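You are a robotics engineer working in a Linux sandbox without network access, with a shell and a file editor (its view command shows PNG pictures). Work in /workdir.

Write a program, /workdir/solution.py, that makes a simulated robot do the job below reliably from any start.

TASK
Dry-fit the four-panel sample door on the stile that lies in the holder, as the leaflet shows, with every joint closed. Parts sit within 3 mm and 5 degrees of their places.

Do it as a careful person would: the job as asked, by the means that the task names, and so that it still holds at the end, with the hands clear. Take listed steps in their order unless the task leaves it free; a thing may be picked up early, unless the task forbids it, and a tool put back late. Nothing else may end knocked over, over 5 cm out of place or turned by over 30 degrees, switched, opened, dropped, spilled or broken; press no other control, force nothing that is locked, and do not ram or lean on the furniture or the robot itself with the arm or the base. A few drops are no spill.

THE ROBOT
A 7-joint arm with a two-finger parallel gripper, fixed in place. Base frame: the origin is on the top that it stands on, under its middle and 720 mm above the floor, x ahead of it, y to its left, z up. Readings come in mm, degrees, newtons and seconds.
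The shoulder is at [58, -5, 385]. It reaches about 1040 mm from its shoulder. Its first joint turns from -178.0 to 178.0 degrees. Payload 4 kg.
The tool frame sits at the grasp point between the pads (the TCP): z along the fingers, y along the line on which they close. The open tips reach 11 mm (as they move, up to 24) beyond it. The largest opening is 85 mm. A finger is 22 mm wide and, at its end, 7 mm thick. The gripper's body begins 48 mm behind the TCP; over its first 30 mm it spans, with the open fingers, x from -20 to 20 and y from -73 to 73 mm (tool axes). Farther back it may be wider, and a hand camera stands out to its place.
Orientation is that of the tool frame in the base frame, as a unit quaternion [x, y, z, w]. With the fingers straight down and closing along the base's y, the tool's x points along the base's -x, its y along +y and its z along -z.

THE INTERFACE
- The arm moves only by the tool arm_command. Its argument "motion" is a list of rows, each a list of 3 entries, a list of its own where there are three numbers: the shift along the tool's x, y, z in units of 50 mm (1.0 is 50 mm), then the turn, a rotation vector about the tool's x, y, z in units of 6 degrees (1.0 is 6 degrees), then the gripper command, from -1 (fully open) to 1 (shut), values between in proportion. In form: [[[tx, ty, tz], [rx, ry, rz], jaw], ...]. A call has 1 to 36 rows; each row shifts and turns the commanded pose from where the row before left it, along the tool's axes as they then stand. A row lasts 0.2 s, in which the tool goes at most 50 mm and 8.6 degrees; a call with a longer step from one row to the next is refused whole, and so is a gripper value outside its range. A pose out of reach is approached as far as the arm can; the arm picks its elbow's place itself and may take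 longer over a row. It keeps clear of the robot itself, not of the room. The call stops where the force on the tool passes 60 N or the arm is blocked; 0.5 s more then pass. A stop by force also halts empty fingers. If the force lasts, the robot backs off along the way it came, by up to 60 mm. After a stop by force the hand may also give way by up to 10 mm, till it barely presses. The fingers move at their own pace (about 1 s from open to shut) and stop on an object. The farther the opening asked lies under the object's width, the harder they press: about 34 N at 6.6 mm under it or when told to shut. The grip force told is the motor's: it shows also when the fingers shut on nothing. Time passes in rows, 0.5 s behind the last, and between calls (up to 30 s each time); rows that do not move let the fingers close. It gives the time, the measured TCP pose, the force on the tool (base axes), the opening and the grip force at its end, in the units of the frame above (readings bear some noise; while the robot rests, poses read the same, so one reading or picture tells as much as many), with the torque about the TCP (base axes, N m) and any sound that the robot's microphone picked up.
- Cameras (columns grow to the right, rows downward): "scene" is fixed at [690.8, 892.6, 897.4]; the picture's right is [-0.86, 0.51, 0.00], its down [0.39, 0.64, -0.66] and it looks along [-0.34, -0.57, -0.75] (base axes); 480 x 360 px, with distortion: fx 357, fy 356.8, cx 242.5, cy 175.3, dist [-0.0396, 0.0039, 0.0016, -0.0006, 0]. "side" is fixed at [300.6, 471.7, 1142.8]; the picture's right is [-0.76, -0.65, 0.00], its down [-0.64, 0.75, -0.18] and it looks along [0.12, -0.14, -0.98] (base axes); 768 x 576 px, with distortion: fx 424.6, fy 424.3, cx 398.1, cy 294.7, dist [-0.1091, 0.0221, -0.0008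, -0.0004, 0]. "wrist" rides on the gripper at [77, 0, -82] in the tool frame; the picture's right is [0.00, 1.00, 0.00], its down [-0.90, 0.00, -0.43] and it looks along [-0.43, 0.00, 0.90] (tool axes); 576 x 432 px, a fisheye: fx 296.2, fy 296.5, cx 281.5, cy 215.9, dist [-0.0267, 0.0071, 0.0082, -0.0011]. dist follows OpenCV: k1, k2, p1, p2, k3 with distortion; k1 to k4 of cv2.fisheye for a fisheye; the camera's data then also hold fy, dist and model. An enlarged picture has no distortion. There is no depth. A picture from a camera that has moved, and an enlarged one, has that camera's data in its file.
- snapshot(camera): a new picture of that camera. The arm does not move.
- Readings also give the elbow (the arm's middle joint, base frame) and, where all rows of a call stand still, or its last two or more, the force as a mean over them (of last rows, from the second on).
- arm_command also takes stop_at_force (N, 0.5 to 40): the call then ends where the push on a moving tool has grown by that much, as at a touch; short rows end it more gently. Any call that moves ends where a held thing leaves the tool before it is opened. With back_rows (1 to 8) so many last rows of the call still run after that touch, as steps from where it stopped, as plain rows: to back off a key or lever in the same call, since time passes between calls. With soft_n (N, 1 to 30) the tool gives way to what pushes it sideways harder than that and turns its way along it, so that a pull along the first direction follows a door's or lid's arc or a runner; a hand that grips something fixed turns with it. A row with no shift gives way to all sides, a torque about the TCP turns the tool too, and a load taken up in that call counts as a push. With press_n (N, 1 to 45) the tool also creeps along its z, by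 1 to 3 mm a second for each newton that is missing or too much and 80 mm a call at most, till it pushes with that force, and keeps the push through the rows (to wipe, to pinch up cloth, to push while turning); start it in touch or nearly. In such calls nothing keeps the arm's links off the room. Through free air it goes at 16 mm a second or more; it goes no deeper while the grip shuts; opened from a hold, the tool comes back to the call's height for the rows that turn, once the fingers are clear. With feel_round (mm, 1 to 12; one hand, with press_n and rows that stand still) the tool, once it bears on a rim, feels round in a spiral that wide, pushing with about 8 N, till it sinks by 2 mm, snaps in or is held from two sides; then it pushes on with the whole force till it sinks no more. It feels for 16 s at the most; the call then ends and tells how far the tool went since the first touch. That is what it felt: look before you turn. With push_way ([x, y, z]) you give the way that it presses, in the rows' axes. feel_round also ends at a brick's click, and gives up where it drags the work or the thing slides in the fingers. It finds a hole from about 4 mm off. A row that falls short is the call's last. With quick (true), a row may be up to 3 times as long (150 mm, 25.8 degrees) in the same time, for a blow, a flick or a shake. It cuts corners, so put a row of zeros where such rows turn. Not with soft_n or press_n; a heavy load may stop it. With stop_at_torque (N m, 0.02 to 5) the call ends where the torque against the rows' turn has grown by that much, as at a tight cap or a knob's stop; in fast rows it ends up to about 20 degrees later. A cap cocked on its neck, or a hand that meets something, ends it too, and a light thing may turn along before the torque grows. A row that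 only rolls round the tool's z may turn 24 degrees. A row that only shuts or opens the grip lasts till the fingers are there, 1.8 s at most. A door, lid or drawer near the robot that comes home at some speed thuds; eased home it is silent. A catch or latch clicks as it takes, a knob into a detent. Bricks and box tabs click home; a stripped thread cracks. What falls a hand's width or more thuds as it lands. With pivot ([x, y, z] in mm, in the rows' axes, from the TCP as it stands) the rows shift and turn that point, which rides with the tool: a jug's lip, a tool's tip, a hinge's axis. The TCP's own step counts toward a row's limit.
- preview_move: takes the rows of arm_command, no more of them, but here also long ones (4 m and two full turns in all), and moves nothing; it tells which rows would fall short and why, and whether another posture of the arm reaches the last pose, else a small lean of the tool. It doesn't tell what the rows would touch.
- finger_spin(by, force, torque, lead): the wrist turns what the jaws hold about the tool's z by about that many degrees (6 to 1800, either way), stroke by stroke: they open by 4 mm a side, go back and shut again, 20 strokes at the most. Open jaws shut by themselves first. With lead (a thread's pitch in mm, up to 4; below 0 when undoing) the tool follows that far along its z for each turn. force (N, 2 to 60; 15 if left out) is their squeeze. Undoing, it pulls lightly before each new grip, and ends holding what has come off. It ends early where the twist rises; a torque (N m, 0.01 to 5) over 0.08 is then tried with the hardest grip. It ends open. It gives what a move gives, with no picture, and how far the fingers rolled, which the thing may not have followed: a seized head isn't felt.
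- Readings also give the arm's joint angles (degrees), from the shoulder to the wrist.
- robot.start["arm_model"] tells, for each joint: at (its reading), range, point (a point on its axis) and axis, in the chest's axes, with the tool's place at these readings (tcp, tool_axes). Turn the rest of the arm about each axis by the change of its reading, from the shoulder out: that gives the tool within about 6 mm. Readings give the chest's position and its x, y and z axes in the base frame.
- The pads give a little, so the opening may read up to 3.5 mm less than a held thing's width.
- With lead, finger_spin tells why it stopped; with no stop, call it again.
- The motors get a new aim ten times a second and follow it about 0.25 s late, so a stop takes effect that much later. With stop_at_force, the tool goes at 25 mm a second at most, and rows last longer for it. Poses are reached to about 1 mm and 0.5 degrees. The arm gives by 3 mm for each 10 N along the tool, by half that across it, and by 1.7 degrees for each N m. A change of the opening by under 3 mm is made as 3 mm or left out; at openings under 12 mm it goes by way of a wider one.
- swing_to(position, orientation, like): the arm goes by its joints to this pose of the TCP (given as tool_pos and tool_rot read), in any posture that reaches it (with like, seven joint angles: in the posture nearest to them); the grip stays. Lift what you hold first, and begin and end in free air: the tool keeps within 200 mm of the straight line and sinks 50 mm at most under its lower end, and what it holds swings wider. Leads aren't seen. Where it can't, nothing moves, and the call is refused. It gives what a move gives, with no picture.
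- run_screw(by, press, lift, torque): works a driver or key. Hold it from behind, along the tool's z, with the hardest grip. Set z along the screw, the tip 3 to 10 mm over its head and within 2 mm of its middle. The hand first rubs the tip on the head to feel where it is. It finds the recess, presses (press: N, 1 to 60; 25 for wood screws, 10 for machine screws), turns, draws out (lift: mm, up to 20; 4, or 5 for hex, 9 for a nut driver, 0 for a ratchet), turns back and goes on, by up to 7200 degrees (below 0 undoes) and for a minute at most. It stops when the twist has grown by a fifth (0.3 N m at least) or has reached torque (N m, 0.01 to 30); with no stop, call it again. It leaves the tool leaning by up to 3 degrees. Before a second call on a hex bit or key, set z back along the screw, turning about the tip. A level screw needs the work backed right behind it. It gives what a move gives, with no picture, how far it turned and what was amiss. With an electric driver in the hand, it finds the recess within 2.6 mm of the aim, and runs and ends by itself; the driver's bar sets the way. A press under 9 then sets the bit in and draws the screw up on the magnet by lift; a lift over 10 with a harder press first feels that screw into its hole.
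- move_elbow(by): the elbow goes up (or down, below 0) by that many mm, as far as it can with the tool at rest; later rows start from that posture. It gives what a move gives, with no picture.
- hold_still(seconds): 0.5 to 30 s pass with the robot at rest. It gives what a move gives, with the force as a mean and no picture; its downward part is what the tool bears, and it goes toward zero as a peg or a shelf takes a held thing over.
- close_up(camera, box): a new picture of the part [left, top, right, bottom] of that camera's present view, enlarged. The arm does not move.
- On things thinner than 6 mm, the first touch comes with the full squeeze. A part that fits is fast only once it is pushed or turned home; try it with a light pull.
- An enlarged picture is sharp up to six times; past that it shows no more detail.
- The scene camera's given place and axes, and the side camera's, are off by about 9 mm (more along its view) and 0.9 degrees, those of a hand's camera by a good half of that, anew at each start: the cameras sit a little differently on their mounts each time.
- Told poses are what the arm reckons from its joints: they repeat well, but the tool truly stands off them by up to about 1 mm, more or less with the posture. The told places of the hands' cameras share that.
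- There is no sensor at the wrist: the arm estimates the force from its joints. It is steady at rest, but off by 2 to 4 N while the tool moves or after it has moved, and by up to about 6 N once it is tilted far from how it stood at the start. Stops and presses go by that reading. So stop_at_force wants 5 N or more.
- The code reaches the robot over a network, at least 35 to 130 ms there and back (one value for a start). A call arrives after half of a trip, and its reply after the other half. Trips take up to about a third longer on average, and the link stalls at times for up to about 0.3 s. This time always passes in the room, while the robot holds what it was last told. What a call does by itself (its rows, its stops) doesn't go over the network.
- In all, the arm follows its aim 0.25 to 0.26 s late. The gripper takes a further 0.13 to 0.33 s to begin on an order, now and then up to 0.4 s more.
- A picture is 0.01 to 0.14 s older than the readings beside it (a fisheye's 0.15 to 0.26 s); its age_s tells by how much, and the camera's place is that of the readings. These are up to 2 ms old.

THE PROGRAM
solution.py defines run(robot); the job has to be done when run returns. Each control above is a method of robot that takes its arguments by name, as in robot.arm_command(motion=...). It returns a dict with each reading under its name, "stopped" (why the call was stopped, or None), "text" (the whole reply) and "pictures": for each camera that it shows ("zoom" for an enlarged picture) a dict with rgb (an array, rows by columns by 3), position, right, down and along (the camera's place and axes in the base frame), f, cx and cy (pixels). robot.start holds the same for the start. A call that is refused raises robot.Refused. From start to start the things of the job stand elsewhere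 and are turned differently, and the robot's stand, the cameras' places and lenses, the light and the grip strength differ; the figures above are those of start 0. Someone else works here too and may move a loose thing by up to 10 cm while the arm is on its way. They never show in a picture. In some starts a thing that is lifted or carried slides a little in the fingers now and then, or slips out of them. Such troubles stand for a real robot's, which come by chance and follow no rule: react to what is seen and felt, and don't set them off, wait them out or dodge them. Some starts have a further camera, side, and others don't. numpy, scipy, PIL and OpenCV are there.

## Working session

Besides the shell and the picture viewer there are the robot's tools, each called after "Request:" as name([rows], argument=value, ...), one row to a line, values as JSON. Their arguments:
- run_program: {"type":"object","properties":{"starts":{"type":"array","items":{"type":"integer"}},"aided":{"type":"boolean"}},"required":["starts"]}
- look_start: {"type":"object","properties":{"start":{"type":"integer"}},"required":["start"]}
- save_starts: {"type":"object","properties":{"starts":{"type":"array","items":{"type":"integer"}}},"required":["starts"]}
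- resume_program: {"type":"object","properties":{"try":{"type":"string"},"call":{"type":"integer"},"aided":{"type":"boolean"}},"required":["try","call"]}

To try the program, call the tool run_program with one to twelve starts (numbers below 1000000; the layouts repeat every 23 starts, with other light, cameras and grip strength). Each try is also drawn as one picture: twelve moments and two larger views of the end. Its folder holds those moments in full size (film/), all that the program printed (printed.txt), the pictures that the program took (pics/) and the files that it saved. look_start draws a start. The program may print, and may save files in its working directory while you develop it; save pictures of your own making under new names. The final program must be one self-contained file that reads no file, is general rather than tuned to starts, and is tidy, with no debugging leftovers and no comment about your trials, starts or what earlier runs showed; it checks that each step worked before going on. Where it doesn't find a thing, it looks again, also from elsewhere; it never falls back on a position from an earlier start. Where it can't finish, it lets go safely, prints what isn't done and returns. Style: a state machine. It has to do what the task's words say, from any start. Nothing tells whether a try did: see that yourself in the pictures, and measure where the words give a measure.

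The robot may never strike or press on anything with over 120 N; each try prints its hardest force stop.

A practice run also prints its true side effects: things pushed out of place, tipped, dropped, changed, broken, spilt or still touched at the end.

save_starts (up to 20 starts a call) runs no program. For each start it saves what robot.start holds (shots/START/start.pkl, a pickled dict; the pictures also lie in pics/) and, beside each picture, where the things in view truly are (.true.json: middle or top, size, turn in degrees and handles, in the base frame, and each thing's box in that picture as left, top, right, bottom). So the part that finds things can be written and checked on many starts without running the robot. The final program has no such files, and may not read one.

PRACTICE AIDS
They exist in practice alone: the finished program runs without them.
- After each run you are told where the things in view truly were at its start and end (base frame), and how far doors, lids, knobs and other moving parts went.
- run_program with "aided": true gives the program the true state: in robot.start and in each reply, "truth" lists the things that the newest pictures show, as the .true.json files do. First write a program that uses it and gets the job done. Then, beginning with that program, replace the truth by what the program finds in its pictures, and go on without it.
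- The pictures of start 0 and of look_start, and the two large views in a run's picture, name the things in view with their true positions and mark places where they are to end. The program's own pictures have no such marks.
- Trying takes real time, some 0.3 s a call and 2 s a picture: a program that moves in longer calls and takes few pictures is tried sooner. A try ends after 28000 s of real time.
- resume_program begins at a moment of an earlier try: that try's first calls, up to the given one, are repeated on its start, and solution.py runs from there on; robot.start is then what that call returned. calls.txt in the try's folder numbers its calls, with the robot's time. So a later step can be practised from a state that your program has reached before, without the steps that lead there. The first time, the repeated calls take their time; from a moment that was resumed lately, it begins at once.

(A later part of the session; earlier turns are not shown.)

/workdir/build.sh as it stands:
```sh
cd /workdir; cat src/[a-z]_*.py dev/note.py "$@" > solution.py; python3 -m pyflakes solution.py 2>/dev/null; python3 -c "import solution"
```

Request:
run_program(starts=[18,19,20,21,22])

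```text
start 18: the program ran to its end; ended at 925 s after 500 calls; force stops 0; side effects: none; picture: runs/040_start18/film.png
truly, at the start (base frame, mm): door stile middle [362.0, 281.0, 20.0], turned 89.0 degrees; wide door rail middle [178.0, -59.0, 104.0], turned 68.0 degrees; lock rail middle [363.0, -135.0, 104.0], turned 68.0 degrees; narrow door rail middle [271.0, -97.0, 104.0], turned 68.0 degrees; short raised panel middle [327.0, 591.0, 47.0], turned 91.0 degrees; short raised panel middle [207.0, 588.0, 47.0], turned 91.0 degrees; short muntin middle [442.0, 438.0, 15.0], turned 93.0 degrees; long raised panel middle [267.0, 590.0, 47.0], turned 91.0 degrees; long raised panel middle [147.0, 587.0, 47.0], turned 91.0 degrees; long muntin middle [427.0, 236.0, 15.0], turned 92.0 degrees; door stile middle [265.0, 270.0, 32.0], turned 90.0 degrees; leaflet middle [-34.0, 470.0, 133.0], turned 94.0 degrees; panel stand middle [237.0, 589.0, 10.0], turned 91.0 degrees
truly, at the end (base frame, mm): door stile middle [265.0, 271.0, 212.0], turned 90.0 degrees; wide door rail middle [265.0, 101.0, 122.0], turned 90.0 degrees; lock rail middle [265.0, 256.0, 122.0], turned 90.0 degrees; narrow door rail middle [265.0, 451.0, 122.0], turned 90.0 degrees; short raised panel middle [265.0, 180.0, 164.0], turned -90.0 degrees; short raised panel middle [265.0, 181.0, 79.0], turned -90.0 degrees; short muntin middle [265.0, 180.0, 122.0], turned 90.0 degrees; long raised panel middle [265.0, 356.0, 79.0], turned -90.0 degrees; long raised panel middle [265.0, 355.0, 164.0], turned 90.0 degrees; long muntin middle [265.0, 357.0, 122.0], turned 90.0 degrees; door stile middle [265.0, 270.0, 32.0], turned 90.0 degrees
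The door is fitted, with every joint closed.

start 19: the program ran to its end; ended at 945 s after 499 calls; force stops 0; side effects: none; picture: runs/040_start19/film.png
truly, at the start (base frame, mm): door stile middle [375.0, 299.0, 20.0], turned 90.0 degrees; wide door rail middle [217.0, -71.0, 104.0], turned 74.0 degrees; lock rail middle [410.0, -125.0, 104.0], turned 74.0 degrees; narrow door rail middle [314.0, -98.0, 104.0], turned 74.0 degrees; short raised panel middle [336.0, 639.0, 47.0], turned 91.0 degrees; short raised panel middle [216.0, 638.0, 47.0], turned 91.0 degrees; short muntin middle [426.0, 405.0, 15.0], turned 82.0 degrees; long raised panel middle [276.0, 639.0, 47.0], turned 91.0 degrees; long raised panel middle [156.0, 637.0, 47.0], turned 91.0 degrees; long muntin middle [428.0, 193.0, 15.0], turned 82.0 degrees; door stile middle [265.0, 270.0, 32.0], turned 90.0 degrees; leaflet middle [-71.0, 517.0, 133.0], turned 91.0 degrees; panel stand middle [246.0, 638.0, 10.0], turned 91.0 degrees
truly, at the end (base frame, mm): door stile middle [266.0, 271.0, 212.0], turned 90.0 degrees; wide door rail middle [266.0, 101.0, 122.0], turned 90.0 degrees; lock rail middle [265.0, 256.0, 122.0], turned 90.0 degrees; narrow door rail middle [265.0, 451.0, 122.0], turned 90.0 degrees; short raised panel middle [266.0, 180.0, 164.0], turned -90.0 degrees; short raised panel middle [265.0, 180.0, 79.0], turned -90.0 degrees; short muntin middle [266.0, 181.0, 122.0], turned 90.0 degrees; long raised panel middle [265.0, 355.0, 164.0], turned 90.0 degrees; long raised panel middle [265.0, 356.0, 79.0], turned -90.0 degrees; long muntin middle [265.0, 355.0, 122.0], turned 90.0 degrees; door stile middle [265.0, 270.0, 32.0], turned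 90.0 degrees
The door is fitted, with every joint closed.

start 20: the program ran to its end; ended at 963 s after 508 calls; force stops 0; side effects: none; picture: runs/040_start20/film.png
truly, at the start (base frame, mm): door stile middle [361.0, 327.0, 20.0], turned 92.0 degrees; wide door rail middle [185.0, -27.0, 104.0], turned 85.0 degrees; lock rail middle [384.0, -43.0, 104.0], turned 85.0 degrees; narrow door rail middle [284.0, -35.0, 104.0], turned 85.0 degrees; short raised panel middle [336.0, 627.0, 47.0], turned 78.0 degrees; short raised panel middle [219.0, 652.0, 47.0], turned 78.0 degrees; short muntin middle [431.0, 437.0, 15.0], turned 79.0 degrees; long raised panel middle [277.0, 640.0, 47.0], turned 78.0 degrees; long raised panel middle [160.0, 665.0, 47.0], turned 78.0 degrees; long muntin middle [425.0, 185.0, 15.0], turned 96.0 degrees; door stile middle [265.0, 270.0, 32.0], turned 90.0 degrees; leaflet middle [-24.0, 612.0, 133.0], turned 84.0 degrees; panel stand middle [248.0, 646.0, 10.0], turned 78.0 degrees
truly, at the end (base frame, mm): door stile middle [265.0, 270.0, 212.0], turned 90.0 degrees; wide door rail middle [265.0, 100.0, 122.0], turned 90.0 degrees; lock rail middle [265.0, 255.0, 122.0], turned 90.0 degrees; narrow door rail middle [266.0, 450.0, 122.0], turned 90.0 degrees; short raised panel middle [265.0, 181.0, 164.0], turned -90.0 degrees; short raised panel middle [265.0, 181.0, 79.0], turned -90.0 degrees; short muntin middle [265.0, 180.0, 122.0], turned 90.0 degrees; long raised panel middle [265.0, 355.0, 79.0], turned -90.0 degrees; long raised panel middle [265.0, 355.0, 164.0], turned 90.0 degrees; long muntin middle [265.0, 356.0, 122.0], turned 90.0 degrees; door stile middle [265.0, 270.0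, 32.0], turned 90.0 degrees
The door is fitted, with every joint closed.

start 21: the program ran to its end; ended at 956 s after 526 calls; force stops 0; side effects: none; picture: runs/040_start21/film.png
truly, at the start (base frame, mm): door stile middle [357.0, 252.0, 20.0], turned 90.0 degrees; wide door rail middle [206.0, -33.0, 104.0], turned 87.0 degrees; lock rail middle [406.0, -44.0, 104.0], turned 87.0 degrees; narrow door rail middle [306.0, -38.0, 104.0], turned 87.0 degrees; short raised panel middle [335.0, 621.0, 47.0], turned 62.0 degrees; short raised panel middle [229.0, 678.0, 47.0], turned 62.0 degrees; short muntin middle [409.0, 321.0, 15.0], turned 86.0 degrees; long raised panel middle [282.0, 650.0, 47.0], turned 62.0 degrees; long raised panel middle [176.0, 707.0, 47.0], turned 62.0 degrees; long muntin middle [415.0, 137.0, 15.0], turned 96.0 degrees; door stile middle [265.0, 270.0, 32.0], turned 90.0 degrees; panel stand middle [256.0, 664.0, 10.0], turned 62.0 degrees; leaflet middle [-70.0, 564.0, 133.0], turned 95.0 degrees
truly, at the end (base frame, mm): door stile middle [265.0, 271.0, 212.0], turned 90.0 degrees; wide door rail middle [265.0, 100.0, 122.0], turned 90.0 degrees; lock rail middle [265.0, 256.0, 122.0], turned 90.0 degrees; narrow door rail middle [265.0, 451.0, 122.0], turned 90.0 degrees; short raised panel middle [265.0, 181.0, 164.0], turned -90.0 degrees; short raised panel middle [265.0, 181.0, 79.0], turned -90.0 degrees; short muntin middle [265.0, 180.0, 122.0], turned 90.0 degrees; long raised panel middle [265.0, 356.0, 164.0], turned -90.0 degrees; long raised panel middle [265.0, 356.0, 79.0], turned -90.0 degrees; long muntin middle [265.0, 356.0, 122.0], turned 90.0 degrees; door stile middle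 [265.0, 270.0, 32.0], turned 90.0 degrees
The door is fitted, with every joint closed.

start 22: the program ran to its end; ended at 1963 s after 695 calls; force stops 0; side effects: none; picture: runs/040_start22/film.png
truly, at the start (base frame, mm): door stile middle [360.0, 216.0, 20.0], turned 88.0 degrees; wide door rail middle [170.0, -187.0, 104.0], turned 117.0 degrees; lock rail middle [349.0, -97.0, 104.0], turned 117.0 degrees; narrow door rail middle [259.0, -142.0, 104.0], turned 117.0 degrees; short raised panel middle [408.0, 574.0, 47.0], turned 77.0 degrees; short raised panel middle [291.0, 602.0, 47.0], turned 77.0 degrees; short muntin middle [433.0, 307.0, 15.0], turned 100.0 degrees; long raised panel middle [350.0, 588.0, 47.0], turned 77.0 degrees; long raised panel middle [233.0, 616.0, 47.0], turned 77.0 degrees; long muntin middle [434.0, 76.0, 15.0], turned 86.0 degrees; door stile middle [265.0, 220.0, 32.0], turned 90.0 degrees
truly, at the end (base frame, mm): door stile middle [360.0, 216.0, 20.0], turned 88.0 degrees; wide door rail middle [265.0, 50.0, 122.0], turned 90.0 degrees; lock rail middle [397.0, -226.0, 13.0], turned -68.0 degrees; narrow door rail middle [265.0, 400.0, 122.0], turned 90.0 degrees; short raised panel middle [408.0, 574.0, 47.0], turned 77.0 degrees; short raised panel middle [291.0, 602.0, 47.0], turned 77.0 degrees; short muntin middle [433.0, 307.0, 15.0], turned 100.0 degrees; long raised panel middle [350.0, 588.0, 47.0], turned 77.0 degrees; long raised panel middle [233.0, 616.0, 47.0], turned 77.0 degrees; long muntin middle [434.0, 76.0, 15.0], turned 86.0 degrees; door stile middle [265.0, 220.0, 32.0], turned 90.0 degrees; rail block middle [262.0, -146.0, 17.0], turned 117.0 degrees
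Not done, still to fit: lock rail (step 2), short panel (step 3), long panel (step 3), short muntin (step 4), long muntin (step 4), short panel (step 5), long panel (step 5), top stile (step 6).
```

View /workdir/runs/039_start14/film.png

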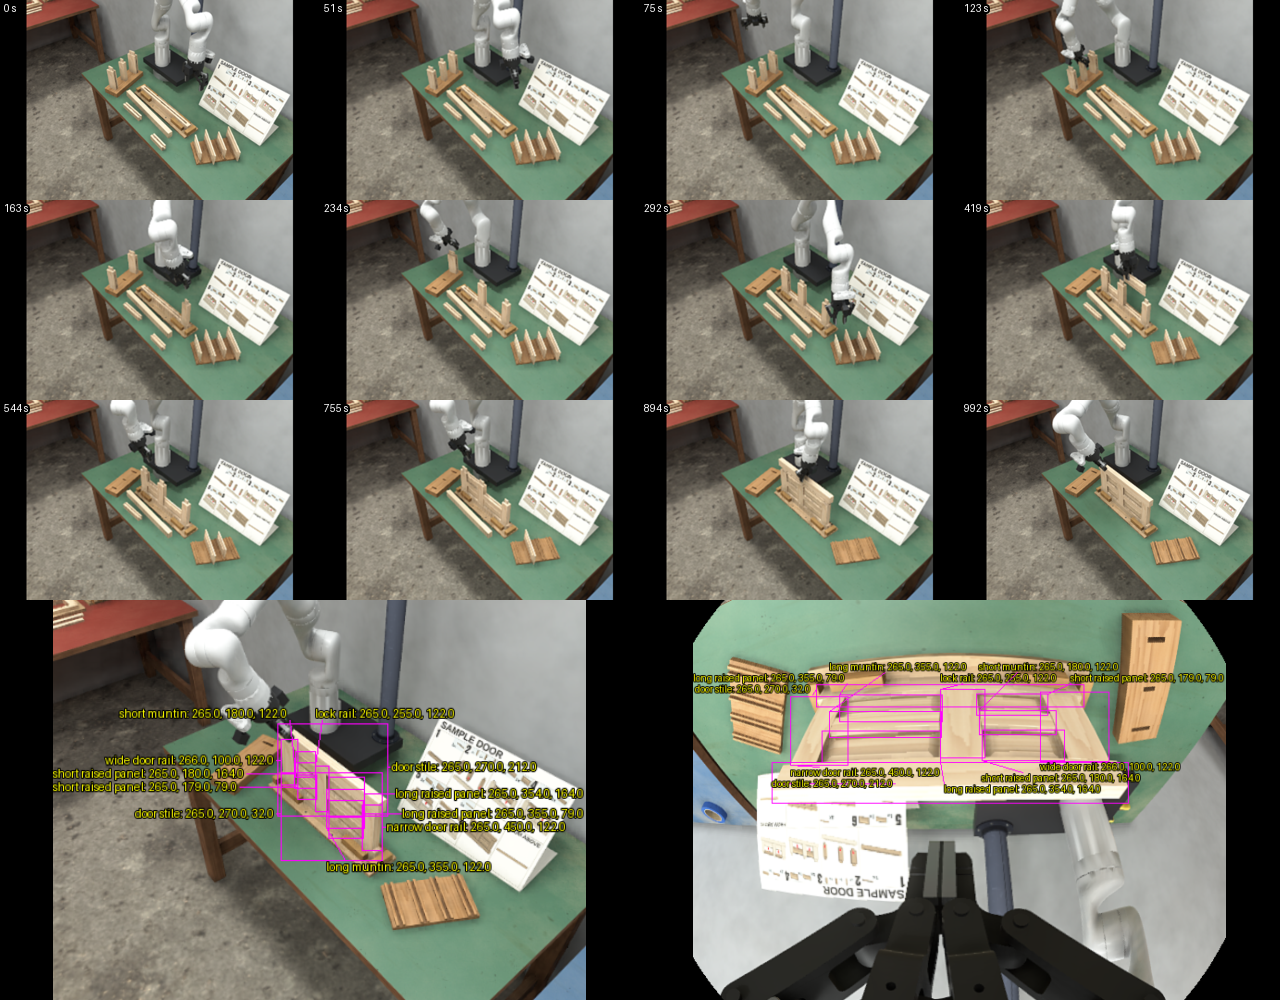

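View /workdir/runs/040_start22/film.png

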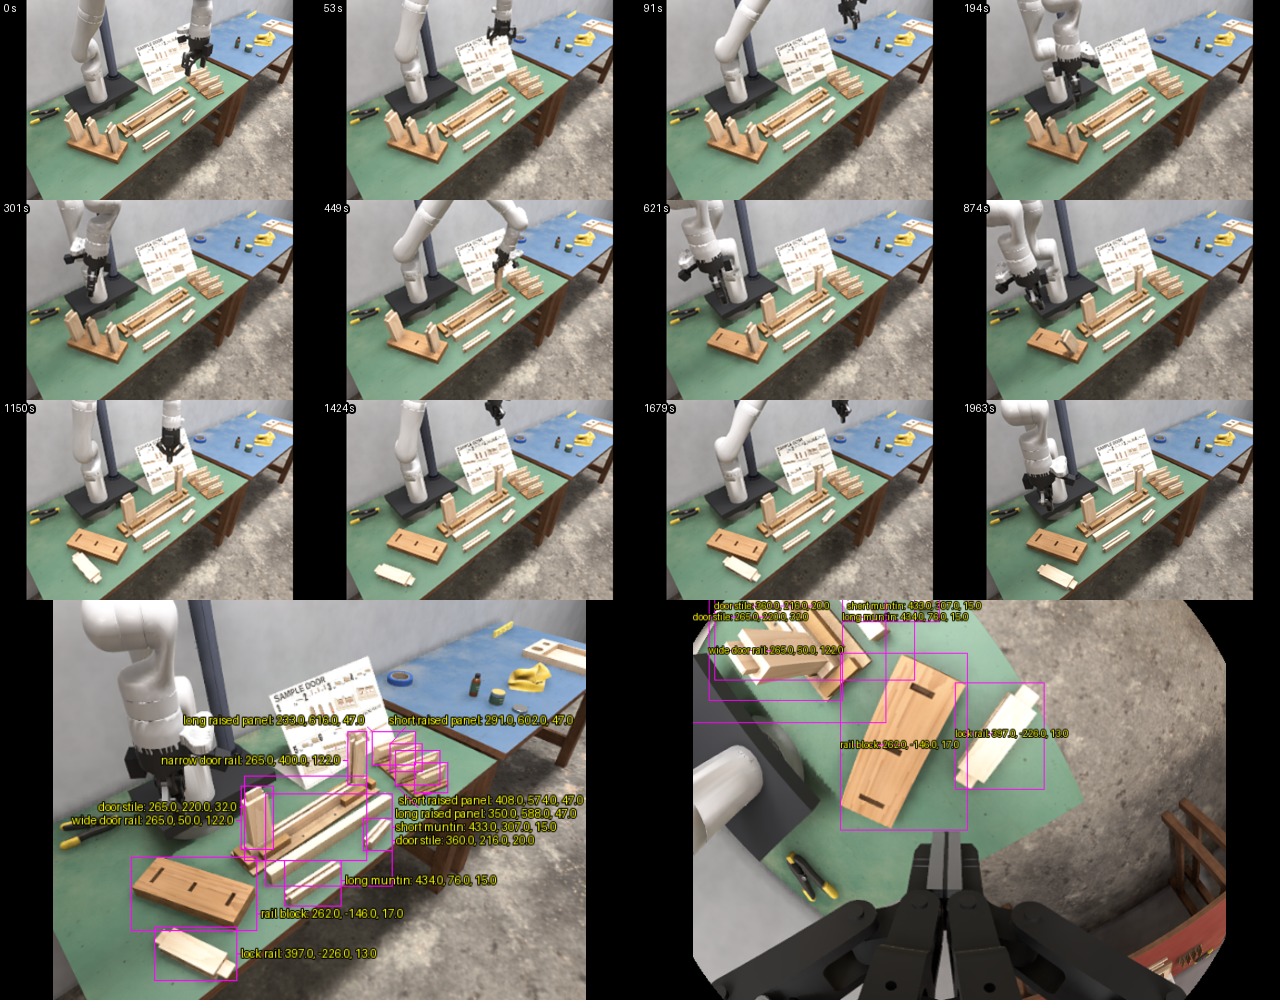

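```bash
cd /workdir; cat runs/040_start22/printed.txt; ls runs/040_start22 runs/040_start22/film; ls runs/040_start22/pics | wc -l; awk '{printf "%s:%s:%s ", $1,$2,substr($4,1,4)}' runs/040_start22/calls.txt | fold -w 220 | head -30
```

```text
Not done, still to fit: lock rail (step 2), short panel (step 3), long panel (step 3), short muntin (step 4), long muntin (step 4), short panel (step 5), long panel (step 5), top stile (step 6).
runs/040_start22:
calls.txt
film
film.png
pics
printed.txt
solution.py

runs/040_start22/film:
00_0s.png
01_53s.png
02_91s.png
03_194s.png
04_301s.png
05_449s.png
06_621s.png
07_874s.png
08_1150s.png
09_1424s.png
10_1679s.png
11_1963s.png
374
1:0.1:snap 2:3.9:arm_ 3:18.1:swin 4:19.4:arm_ 5:19.5:snap 6:20.4:arm_ 7:27.6:swin 8:28.9:arm_ 9:29.0:snap 10:31.4:arm_ 11:36.7:swin 12:38.9:arm_ 13:38.9:clos 14:40.5:arm_ 15:45.8:swin 16:47.2:arm_ 17:47.2:clos 18:48.2:ar
m_ 19:53.3:swin 20:54.9:arm_ 21:55.0:clos 22:57.7:arm_ 23:57.8:clos 24:59.0:arm_ 25:62.6:swin 26:64.0:arm_ 27:64.0:clos 28:67.4:arm_ 29:67.5:clos 30:72.9:arm_ 31:73.0:snap 32:73.9:arm_ 33:76.0:swin 34:77.4:arm_ 35:77.4:s
nap 36:78.4:arm_ 37:85.4:swin 38:86.8:arm_ 39:86.8:snap 40:89.0:arm_ 41:89.1:snap 42:91.4:arm_ 43:91.5:snap 44:101.9:snap 45:102.5:clos 46:102.5:clos 47:102.6:clos 48:102.6:clos 49:107.3:arm_ 50:114.2:swin 51:115.5:arm_ 
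52:115.6:clos 53:116.6:arm_ 54:123.7:swin 55:125.1:arm_ 56:125.2:clos 57:126.1:arm_ 58:133.2:swin 59:134.6:arm_ 60:134.7:clos 61:151.0:arm_ 62:162.1:swin 63:163.4:arm_ 64:163.5:clos 65:164.4:arm_ 66:169.1:swin 67:170.4:a
rm_ 68:170.5:clos 69:171.4:arm_ 70:176.0:swin 71:177.4:arm_ 72:177.4:clos 73:193.8:arm_ 74:204.9:swin 75:206.3:arm_ 76:206.3:clos 77:207.3:arm_ 78:214.6:swin 79:216.0:arm_ 80:216.0:clos 81:217.0:arm_ 82:224.3:swin 83:225
.7:arm_ 84:225.7:clos 85:240.5:arm_ 86:254.2:swin 87:255.5:arm_ 88:255.6:clos 89:256.6:arm_ 90:263.7:swin 91:265.1:arm_ 92:265.1:clos 93:266.1:arm_ 94:273.3:swin 95:274.6:arm_ 96:274.7:clos 97:287.1:arm_ 98:300.6:swin 99
:302.0:arm_ 100:302.0:clos 101:303.0:arm_ 102:310.2:swin 103:311.5:arm_ 104:311.7:clos 105:312.7:arm_ 106:319.9:swin 107:321.2:arm_ 108:321.3:clos 109:334.8:arm_ 110:348.2:swin 111:349.6:arm_ 112:349.6:snap 113:350.6:arm
_ 114:356.6:swin 115:357.9:arm_ 116:358.0:snap 117:358.9:arm_ 118:365.0:swin 119:366.4:arm_ 120:366.4:snap 121:376.7:arm_ 122:384.0:swin 123:385.3:arm_ 124:385.4:clos 125:386.4:arm_ 126:393.7:swin 127:395.1:arm_ 128:395.
1:clos 129:396.1:arm_ 130:403.5:swin 131:404.9:arm_ 132:404.9:clos 133:417.0:arm_ 134:422.3:swin 135:424.1:arm_ 136:424.1:clos 137:425.3:arm_ 138:426.9:arm_ 139:426.9:clos 140:430.2:arm_ 141:432.3:arm_ 142:432.4:clos 143
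:434.7:arm_ 144:440.4:arm_ 145:440.5:clos 146:440.7:clos 147:440.8:clos 148:441.0:clos 149:441.2:clos 150:442.8:arm_ 151:444.1:arm_ 152:445.3:arm_ 153:446.4:arm_ 154:447.6:arm_ 155:448.9:arm_ 156:450.1:arm_ 157:451.2:arm
_ 158:452.4:arm_ 159:453.5:arm_ 160:454.7:arm_ 161:455.9:arm_ 162:457.5:arm_ 163:458.2:arm_ 164:460.0:arm_ 165:461.9:arm_ 166:463.3:arm_ 167:473.5:swin 168:474.8:arm_ 169:474.9:clos 170:475.0:clos 171:476.5:arm_ 172:481.
8:swin 173:483.6:arm_ 174:483.6:clos 175:484.8:arm_ 176:486.4:arm_ 177:486.4:clos 178:489.7:arm_ 179:491.8:arm_ 180:491.9:clos 181:494.3:arm_ 182:497.7:arm_ 183:497.8:clos 184:497.9:clos 185:498.1:clos 186:498.2:clos 187
:498.4:clos 188:499.9:arm_ 189:501.2:arm_ 190:502.4:arm_ 191:503.5:arm_ 192:504.7:arm_ 193:505.8:arm_ 194:507.0:arm_ 195:508.1:arm_ 196:509.3:arm_ 197:510.5:arm_ 198:511.8:arm_ 199:513.4:arm_ 200:514.1:arm_ 201:515.9:arm
_ 202:518.0:arm_ 203:519.4:arm_ 204:527.7:swin 205:529.0:arm_ 206:529.1:clos 207:529.2:clos 208:530.5:arm_ 209:544.1:swin 210:545.5:arm_ 211:545.6:snap 212:546.5:arm_ 213:549.5:swin 214:550.9:arm_ 215:550.9:snap 216:551.
9:arm_ 217:559.0:swin 218:560.3:arm_ 219:560.4:snap 220:562.6:arm_ 221:562.6:snap 222:565.0:arm_ 223:565.1:snap 224:577.6:arm_ 225:582.1:swin 226:583.4:arm_ 227:583.5:clos 228:584.5:arm_ 229:589.2:swin 230:590.5:arm_ 231
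:590.6:clos 232:591.6:arm_ 233:596.2:swin 234:597.6:arm_ 235:597.7:clos 236:610.8:arm_ 237:619.4:swin 238:620.7:arm_ 239:620.8:clos 240:621.8:arm_ 241:626.4:swin 242:627.7:arm_ 243:627.8:clos 244:628.8:arm_ 245:633.4:swi
n 246:634.7:arm_ 247:634.8:clos 248:648.4:arm_ 249:657.0:swin 250:658.3:arm_ 251:658.4:clos 252:659.4:arm_ 253:664.0:swin 254:665.4:arm_ 255:665.5:clos 256:666.5:arm_ 257:671.1:swin 258:672.5:arm_ 259:672.6:clos 260:685.
4:arm_ 261:694.8:swin 262:696.2:arm_ 263:696.2:clos 264:697.3:arm_ 265:702.7:swin 266:704.1:arm_ 267:704.1:clos 268:706.2:arm_ 269:706.2:clos 270:707.2:arm_ 271:712.2:swin 272:713.6:arm_ 273:713.6:clos 274:733.5:arm_ 275
:738.1:swin 276:740.1:arm_ 277:742.1:arm_ 278:743.6:arm_ 279:749.2:arm_ 280:751.6:arm_ 281:752.9:arm_ 282:765.9:swin 283:767.2:arm_ 284:767.3:snap 285:768.3:arm_ 286:774.6:swin 287:776.0:arm_ 288:776.0:snap 289:777.0:arm
_ 290:783.1:swin 291:784.5:arm_ 292:784.5:snap 293:794.5:arm_ 294:799.2:swin 295:800.5:arm_ 296:800.6:clos 297:801.7:arm_ 298:806.4:swin 299:807.8:arm_ 300:807.9:clos 301:808.8:arm_ 302:813.6:swin 303:815.0:arm_ 304:815.
0:clos 305:827.4:arm_ 306:836.1:swin 307:837.5:arm_ 308:837.5:clos 309:838.5:arm_ 310:843.2:swin 311:844.5:arm_ 312:844.7:clos 313:845.6:arm_ 314:850.4:swin 315:851.7:arm_ 316:851.8:clos 317:865.7:arm_ 318:874.3:swin 319
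:875.7:arm_ 320:875.7:clos 321:876.7:arm_ 322:881.3:swin 323:882.7:arm_ 324:882.8:clos 325:883.7:arm_ 326:888.3:swin 327:889.7:arm_ 328:889.7:clos 329:901.9:arm_ 330:906.5:swin 331:907.8:arm_ 332:907.9:snap 333:908.9:arm
_ 334:911.1:swin 335:912.5:arm_ 336:912.5:snap 337:913.5:arm_ 338:915.7:swin 339:917.1:arm_ 340:917.2:snap 341:919.3:arm_ 342:919.4:snap 343:921.8:arm_ 344:921.8:snap 345:934.5:arm_ 346:939.8:swin 347:941.2:arm_ 348:941.
2:clos 349:942.2:arm_ 350:947.6:swin 351:948.9:arm_ 352:949.0:clos 353:951.0:arm_ 354:951.1:clos 355:952.1:arm_ 356:957.5:swin 357:958.8:arm_ 358:958.9:clos 359:974.6:arm_ 360:984.0:swin 361:985.5:arm_ 362:985.6:clos 363
:986.7:arm_ 364:991.5:swin 365:993.1:arm_ 366:993.2:clos 367:994.4:arm_ 368:999.1:swin 369:1000.7:arm_ 370:1000.7:clos 371:1014.4:arm_ 372:1023.0:swin 373:1024.4:arm_ 374:1024.4:clos 375:1025.4:arm_ 376:1030.0:swin 377:1
031.4:arm_ 378:1031.7:clos 379:1032.7:arm_ 380:1037.3:swin 381:1038.7:arm_ 382:1038.7:clos 383:1056.5:arm_ 384:1058.1:arm_ 385:1059.6:arm_ 386:1064.6:arm_ 387:1066.8:arm_ 388:1068.1:arm_ 389:1081.5:swin 390:1082.9:arm_ 3
91:1082.9:snap 392:1083.9:arm_ 393:1087.7:swin 394:1089.0:arm_ 395:1089.1:snap 396:1091.2:arm_ 397:1091.3:snap 398:1092.3:arm_ 399:1098.4:swin 400:1099.7:arm_ 401:1099.8:snap 402:1102.2:arm_ 403:1102.3:snap 404:1115.6:ar
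m_ 405:1120.2:swin 406:1121.8:arm_ 407:1121.8:clos 408:1123.0:arm_ 409:1127.7:swin 410:1129.3:arm_ 411:1129.3:clos 412:1130.5:arm_ 413:1135.2:swin 414:1136.7:arm_ 415:1136.8:clos 416:1150.4:arm_ 417:1159.0:swin 418:1160.
5:arm_ 419:1160.6:clos 420:1161.7:arm_ 421:1166.4:swin 422:1168.0:arm_ 423:1168.0:clos 424:1169.2:arm_ 425:1173.9:swin 426:1175.4:arm_ 427:1175.5:clos 428:1187.7:arm_ 429:1198.1:swin 430:1199.5:arm_ 431:1199.6:snap 432:1
200.5:arm_ 433:1203.5:swin 434:1204.9:arm_ 435:1204.9:snap 436:1205.9:arm_ 437:1212.9:swin 438:1214.3:arm_ 439:1214.3:snap 440:1216.5:arm_ 441:1216.6:snap 442:1219.0:arm_ 443:1219.0:snap 444:1228.2:arm_ 445:1234.5:swin 4
```

```bash
cd /workdir; sh build.sh
```

```text
(no output)
```

Request:
run_program(starts=[22,45], aided=true)

```text
start 22: the program ran to its end; ended at 1392 s after 645 calls; force stops 0; side effects: none; picture: runs/041_start22/film.png
truly, at the start (base frame, mm): door stile middle [360.0, 216.0, 20.0], turned 88.0 degrees; wide door rail middle [170.0, -187.0, 104.0], turned 117.0 degrees; lock rail middle [349.0, -97.0, 104.0], turned 117.0 degrees; narrow door rail middle [259.0, -142.0, 104.0], turned 117.0 degrees; short raised panel middle [408.0, 574.0, 47.0], turned 77.0 degrees; short raised panel middle [291.0, 602.0, 47.0], turned 77.0 degrees; short muntin middle [433.0, 307.0, 15.0], turned 100.0 degrees; long raised panel middle [350.0, 588.0, 47.0], turned 77.0 degrees; long raised panel middle [233.0, 616.0, 47.0], turned 77.0 degrees; long muntin middle [434.0, 76.0, 15.0], turned 86.0 degrees; door stile middle [265.0, 220.0, 32.0], turned 90.0 degrees
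truly, at the end (base frame, mm): door stile middle [265.0, 220.0, 212.0], turned 90.0 degrees; wide door rail middle [265.0, 50.0, 122.0], turned 90.0 degrees; lock rail middle [265.0, 205.0, 122.0], turned 90.0 degrees; narrow door rail middle [265.0, 400.0, 122.0], turned 90.0 degrees; short raised panel middle [265.0, 130.0, 164.0], turned -90.0 degrees; short raised panel middle [265.0, 130.0, 79.0], turned -90.0 degrees; short muntin middle [265.0, 129.0, 122.0], turned 90.0 degrees; long raised panel middle [265.0, 305.0, 79.0], turned -90.0 degrees; long raised panel middle [265.0, 306.0, 164.0], turned 90.0 degrees; long muntin middle [265.0, 306.0, 122.0], turned 90.0 degrees; door stile middle [265.0, 220.0, 32.0], turned 90.0 degrees
The door is fitted, with every joint closed.

start 45: the program ran to its end; ended at 1227 s after 590 calls; force stops 0; side effects: none; picture: runs/041_start45/film.png
truly, at the start (base frame, mm): door stile middle [360.0, 216.0, 20.0], turned 88.0 degrees; wide door rail middle [170.0, -187.0, 104.0], turned 117.0 degrees; lock rail middle [349.0, -97.0, 104.0], turned 117.0 degrees; narrow door rail middle [259.0, -142.0, 104.0], turned 117.0 degrees; short raised panel middle [408.0, 574.0, 47.0], turned 77.0 degrees; short raised panel middle [291.0, 602.0, 47.0], turned 77.0 degrees; short muntin middle [433.0, 307.0, 15.0], turned 100.0 degrees; long raised panel middle [350.0, 588.0, 47.0], turned 77.0 degrees; long raised panel middle [233.0, 616.0, 47.0], turned 77.0 degrees; long muntin middle [434.0, 76.0, 15.0], turned 86.0 degrees; door stile middle [265.0, 220.0, 32.0], turned 90.0 degrees; panel stand middle [321.0, 595.0, 10.0], turned 77.0 degrees
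truly, at the end (base frame, mm): door stile middle [266.0, 221.0, 212.0], turned 90.0 degrees; wide door rail middle [266.0, 51.0, 122.0], turned 90.0 degrees; lock rail middle [266.0, 206.0, 122.0], turned 90.0 degrees; narrow door rail middle [265.0, 401.0, 122.0], turned 90.0 degrees; short raised panel middle [266.0, 131.0, 164.0], turned -90.0 degrees; short raised panel middle [266.0, 131.0, 79.0], turned -90.0 degrees; short muntin middle [266.0, 131.0, 122.0], turned 90.0 degrees; long raised panel middle [265.0, 306.0, 79.0], turned -90.0 degrees; long raised panel middle [266.0, 306.0, 164.0], turned 90.0 degrees; long muntin middle [265.0, 306.0, 122.0], turned 90.0 degrees; door stile middle [265.0, 220.0, 32.0], turned 90.0 degrees
GRASP: the part is not in the fingers as it should be
The door is fitted, with every joint closed.
```

```bash
cd /workdir; head -90 runs/041_start22/log.txt | cut -c1-260
```

```text
== FIND_DOOR  0.0 [17.4, 28.4, -21.6, 78.7, 10.5, 74.7, 140.6]
swing [  58.75   -2.04    0.    118.43   24.61   79.27 -127.39] [50.8, -1.7, -7.6, 118.1, 24.6, 79.2, -127.0] None [-0.13 -0.07 -0.05 -0.09  0.08  0.04]
swing [ 59.57   4.5    0.   103.47   0.02  60.04  -0.08] [56.2, 4.8, -3.6, 103.2, 0.5, 60.3, -0.5] None [ 0.08 -0.11  0.12 -0.15 -0.18  0.06]
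== CALIBRATE  28.6 [55.9, 4.5, -3.6, 103.6, 0.1, 59.8, 0.0]
swing [ 69.47  22.84   0.    91.56  10.99  65.43 -91.33] [69.4, 22.9, 0.4, 91.4, 10.5, 65.5, -90.5] None [ 0.26 -0.19 -0.23 -0.01 -0.24 -0.21]
swing [ 62.78   2.93   0.   117.35   0.06  34.72  -0.13] [56.7, 3.1, -6.1, 117.3, 0.4, 34.5, -0.3] None [ 0.12  0.   -0.26  0.08  0.21 -0.04]
swing [ 59.32  23.04   0.    91.25 -10.98  64.96  87.97] [58.0, 23.1, -2.0, 91.2, -9.9, 64.8, 86.8] None [-0.   -0.23  0.54 -0.1  -0.17  0.29]
swing [14.75 26.1   0.   87.33 -0.01 81.57 -0.05] [14.5, 26.2, 0.0, 87.2, -0.1, 81.7, 0.1] None [ 0.2   0.48  0.05  0.1  -0.06  0.07]
   fit [ 0.25  0.08 -0.44  0.12 -0.02  0.04] sup [0.95 0.99 1.   1.   1.   0.99] seen [ 15. 121. 103.  87.  63.  76.] score 0.99 #1
   fit [ 0.22 -0.04 -0.77 -0.03 -0.05  0.02] sup [1. 1. 1. 1. 1. 1.] seen [ 14. 160.  36. 155.  14.  87.] score 1.0 #2
   fit [ 0.1   0.14  0.92 -0.13  0.02 -0.  ] sup [0.9 1.  1.  1.  1.  1. ] seen [ 11. 134. 111. 102.  66.  74.] score 0.99 #3
   fit [-0.56 -0.02 -0.14 -0.06 -0.02 -0.  ] sup [1. 1. 1. 1. 1. 1.] seen [ 12. 163.  16. 157.  14. 115.] score 1.0 #4
   fit [-0.34  0.23 -0.31  0.14  0.04 -0.01] sup [1. 1. 1. 1. 1. 1.] seen [ 18. 144. 157.  66.  88.  81.] score 1.0 #5
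   fit [-0.02  0.24 -0.53  0.18  0.13  0.03] sup [0.98 1.   1.   1.   1.   1.  ] seen [ 11. 150.  51. 114.  33.  77.] score 1.0 #6
mount [ 2.85  1.58  8.88 -0.42  0.04 -0.02] door [265.55 221.39  31.96   0.02  -0.02  90.15] 6
   fit [ 0.61 -0.07 -0.44 -0.   -0.02  0.07] sup [0.95 0.99 1.   1.   1.   0.99] seen [ 15. 121. 103.  88.  62.  76.] score 0.99 #7
   fit [ 0.06  0.35  0.35 -0.    0.   -0.04] sup [1. 1. 1. 1. 1. 1.] seen [ 14. 183.  46. 179.  17.  98.] score 1.0 #8
   fit [ 0.04 -0.11 -0.08 -0.   -0.   -0.05] sup [0.86 1.   1.   1.   1.   1.  ] seen [ 12. 134. 110. 103.  66.  74.] score 0.99 #9
   fit [-0.01 -0.02  0.14  0.   -0.02  0.  ] sup [1. 1. 1. 1. 1. 1.] seen [ 12. 163.  15. 158.  14. 115.] score 1.0 #10
   fit [-0.31  0.02 -0.19 -0.   -0.    0.  ] sup [1. 1. 1. 1. 1. 1.] seen [ 18. 143. 156.  65.  88.  81.] score 1.0 #11
   fit [-0.27  0.08  0.1   0.01 -0.03  0.02] sup [0.98 1.   1.   1.   1.   1.  ] seen [ 11. 151.  49. 116.  32.  77.] score 1.0 #12
mount [ 3.01  1.6   8.86 -0.42  0.02 -0.03] door [265.56 221.4   31.95   0.02  -0.02  90.15] 6
== SURVEY  66.9 [11.5, 3.5, 17.4, 133.4, -3.8, 44.1, -56.5]
swing [  39.18    0.33    0.    116.11   25.17   78.49 -125.81] [34.0, 0.6, -5.3, 116.0, 25.5, 78.4, -125.7] None [-0.41 -0.51  0.15  0.13  0.15 -0.27]
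swing [42.04  3.22  0.   99.32 -0.01 85.46 -0.05] [41.2, 3.3, -0.6, 99.2, 0.0, 85.6, 0.0] None [ 0.12  0.53 -0.14  0.04 -0.09  0.07]
survey #13
place [(0.81, array([0.83, 0.73])), (0.27, array([0.3 , 0.25])), (0.83, array([0.74, 0.95]))]
slots [[0.0, 0.0, 0.0], [0.0, 0.0, 0.0], [0.0, 0.0, 0.0]]
place [(0.68, array([0.88, 0.64])), (0.68, array([0.88, 0.64])), (0.72, array([0.46, 0.76]))]
slots [[0.79, 0.42, 0.84, 0.6], [0.45, 0.86, 0.34, 0.74], [0.79, 0.42, 0.84, 0.6], [0.45, 0.86, 0.34, 0.74]]
place [(0.98, array([0.77, 1.  ])), (0.32, array([0.71, 0.24])), (0.82, array([0.23, 0.86])), (0.89, array([0.34, 0.92]))]
place [(0.9, array([0.82, 0.9 ])), (0.62, array([0.43, 0.62])), (0.29, array([0.31, 0.28])), (0.59, array([0.5 , 0.56]))]
place [(0.92, array([0.71, 0.94])), (0.41, array([0.58, 0.38])), (0.37, array([0.53, 0.34])), (0.64, array([0.39, 0.66]))]
[('narrow rail (step 2)', None), ('lock rail (step 2)', None), ('wide rail (step 2)', None), ('short panel (step 3)', [407.9, 577.4, 45.2, -0.3, -0.3, 76.6]), ('long panel (step 3)', [349.5, 591.2, 45.8, 0.1, 0.3, 76.5]), ('short muntin (step 4)', [432.2, 312.
scene coarse 0.8713357871071942 1726
scene [10.45  9.32  9.23  0.19 -0.91  0.16] 0.7911616729569189 4744
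== HUNT  90.2 [62.6, 38.3, -11.8, 54.1, 8.2, 76.3, -4.4]
hull [2.23]
swing [  -6.05    2.16    0.    117.2    16.39   70.74 -127.26] [0.7, 1.8, 7.4, 117.4, 16.0, 70.6, -126.6] None [-0.03  0.28 -0.24 -0.09 -0.25  0.2 ]
swing [-36.43   4.34   0.   111.71  -0.    66.95  -0.07] [-36.4, 4.4, 0.2, 111.7, 0.1, 67.1, -0.1] None [-0.04  0.18  0.37 -0.09 -0.22  0.23]
swing [-67.01   2.08   0.   117.29 -16.38  70.75 127.33] [-56.2, 1.6, 11.3, 117.9, -16.5, 70.6, 127.9] None [ 0.16 -0.11  0.34 -0.2  -0.2  -0.07]
hunt wide rail (step 2) [ 260. -148.   88.   -2.    7.   98.] #14
hull [4.97 4.96 4.82]
fallen [(0.47, 974), (0.21, 1034), (0.39, 809), (0.24, 787), (0.46, 972), (0.25, 868), (0.41, 812), (0.24, 928), (0.41, 976), (0.32, 750), (0.35, 845), (0.21, 1071)]
hull [2.15]
swing [-32.09   6.04   0.   110.22  -3.26  64.37 -77.12] [-31.4, 5.8, 1.0, 110.5, -3.5, 64.2, -76.5] None [-0.38  0.45  0.1   0.18 -0.08 -0.18]
swing [-20.58  13.44   0.   100.97  -0.    68.59  -0.05] [-21.6, 13.5, -1.0, 100.9, 0.1, 68.7, -0.3] None [-0.09 -0.73 -0.02  0.15 -0.06  0.23]
swing [ -9.16   5.95   0.   110.33   3.26  64.36  77.1 ] [-10.0, 5.9, -0.7, 110.3, 3.4, 64.4, 77.3] None [-0.05 -0.32 -0.12  0.02 -0.05 -0.18]
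hunt wide rail (step 2) [ 359. -112.   86.  -13.    9.   97.] #15
hull [5.59 5.29 4.98]
fallen [(0.65, 1587), (0.27, 1462), (0.57, 1424), (0.29, 1592), (0.65, 1586), (0.31, 1500), (0.57, 1425), (0.27, 1465), (0.65, 1586), (0.32, 958), (0.57, 1425), (0.33, 1128)]
hull [2.01]
swing [ -24.89   -2.36    0.    121.4    15.47   72.08 -131.  ] [-13.8, -2.5, 10.7, 121.6, 16.0, 72.3, -131.3] None [-0.05 -0.51 -0.05 -0.02  0.24 -0.21]
swing [-59.58  -0.91   0.   116.89  -0.    67.02  -0.08] [-38.0, -1.7, 21.3, 117.5, 0.8, 67.1, -0.6] None [ 0.11  0.01 -0.55 -0.12  0.03 -0.01]
swing [-94.52  -2.44   0.   121.48 -15.45  72.11 131.08] [-87.7, -2.7, 6.9, 121.8, -15.1, 71.9, 131.4] None [-0.59  0.46  0.61 -0.06 -0.03 -0.3 ]
hunt wide rail (step 2) [ 166. -182.   89.   88. -147.   -1.] #16
hull [6.72 6.46 6.23]
fallen [(0.71, 710), (0.28, 1128), (0.65, 865), (0.28, 1122), (0.71, 710), (0.3, 1049), (0.65, 865), (0.27, 1095), (0.72, 710), (0.2, 1255), (0.65, 864), (0.31, 815)]
hull [2.38]
swing [  -5.43    1.61    0.    117.29   16.28   71.26 -127.41] [-16.3, 2.0, -10.7, 116.9, 16.4, 71.4, -127.4] None [-0.14 -0.    0.3  -0.15 -0.15 -0.03]
swing [-36.13   3.76   0.   111.87  -0.    67.37  -0.07] [-35.4, 3.9, 0.9, 111.9, 0.0, 67.4, 0.0] None [ 0.57 -0.07  0.39 -0.09 -0.23  0.05]
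swing [-67.05   1.53   0.   117.38 -16.27  71.28 127.48] [-54.2, 1.3, 13.1, 117.7, -16.3, 71.4, 127.6] None [ 0.38  0.48  0.25  0.23 -0.2   0.18]
hunt lock rail (step 2) [ 259. -145.   90.    1.    6.  105.] #17
hull [5.47 5.44 5.32]
fallen [(0.52, 902), (0.24, 701), (0.43, 930), (0.29, 868), (0.49, 892), (0.25, 902)]
hull [2.22]
swing [-31.95   4.99   0.   109.86  -3.22  65.79 -77.06] [-26.8, 4.8, 5.8, 110.2, -3.7, 65.7, -76.0] None [ 0.45  0.74  0.41 -0.04  0.04 -0.14]
swing [-20.29  12.45   0.   100.74  -0.    69.81  -0.06] [-22.3, 12.5, -2.2, 100.8, 0.5, 69.7, -0.5] None [-0.09  0.11  0.23  0.04 -0.03  0.05]
swing [ -8.71   4.89   0.   109.96   3.22  65.78  77.03] [-10.9, 4.9, -2.0, 110.1, 3.3, 65.7, 76.9] None [-0.42 -0.48  0.75  0.06  0.11  0.27]
hunt lock rail (step 2) [ 355. -109.   93.  -10.  -11.  -72.] #18
hull [6.52 5.57 5.52]
fallen [(0.88, 1659), (0.24, 1664), (0.88, 1659), (0.28, 1673), (0.88, 1659), (0.29, 1503)]
hull [2.06]
swing [ -23.39   -2.75    0.    121.48   15.38   72.45 -131.19] [-15.5, -3.0, 7.8, 121.8, 15.8, 72.5, -131.6] None [ 0.46  0.29  0.49 -0.12  0.14  0.13]
swing [-58.41  -1.34   0.   117.03  -0.    67.31  -0.08] [-54.9, -1.4, 3.6, 117.0, 0.3, 67.5, -0.2] None [ 0.25  0.14 -0.3  -0.14 -0.07 -0.02]
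swing [-93.67  -2.83   0.   121.56 -15.36  72.48 131.28] [-87.4, -3.1, 6.5, 121.9, -15.1, 72.4, 131.3] None [-0.18 -0.03  0.17 -0.1   0.15 -0.01]
hunt lock rail (step 2) [ 169. -178.   91.  102. -141.   -3.] #19
hull [5.9  5.77 5.69]
fallen [(0.52, 773), (0.37, 863), (0.52, 774), (0.3, 966), (0.49, 807), (0.22, 795)]
hull [2.45]
swing [  -3.46    0.37    0.    115.04   15.98   74.63 -126.44] [-14.1, 0.5, -10.6, 114.8, 16.2, 74.6, -126.4] None [ 0.28  0.24 -0.4   0.01 -0.04 -0.05]
swing [-34.21   2.68   0.   109.61  -0.    70.71  -0.07] [-31.5, 2.5, 2.9, 109.7, 0.0, 70.7, -0.2] None [ 0.41 -0.15 -0.39 -0.18  0.06  0.17]
swing [-65.17   0.28   0.   115.13 -15.96  74.65 126.51] [-48.3, -0.1, 17.2, 115.7, -15.8, 74.7, 126.6] None [-0.27 -0.2   0.26  0.17  0.07  0.23]
hunt narrow rail (step 2) [ 263. -138.  107. -101. -148.   -3.] #20
hull [7.29 6.68 6.64]
fallen [(0.76, 778), (0.23, 941), (0.7, 633), (0.26, 754), (0.76, 778), (0.35, 646), (0.7, 633), (0.32, 773), (0.75, 778), (0.3, 1093), (0.69, 633), (0.36, 649)]
found [ 259.2 -140.8  102.5    0.3   -0.3  117. ] 0.7561762777885233 [0.69 0.72 0.88 0.67 0.63 0.78] #21
groove 79.93162017870635
== CHOOSE  401.6 [-48.3, -0.4, 17.2, 115.9, -15.9, 74.5, 127.3]
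== SURVEY  401.6 [-48.3, -0.4, 17.2, 115.9, -15.9, 74.5, 127.3]
```

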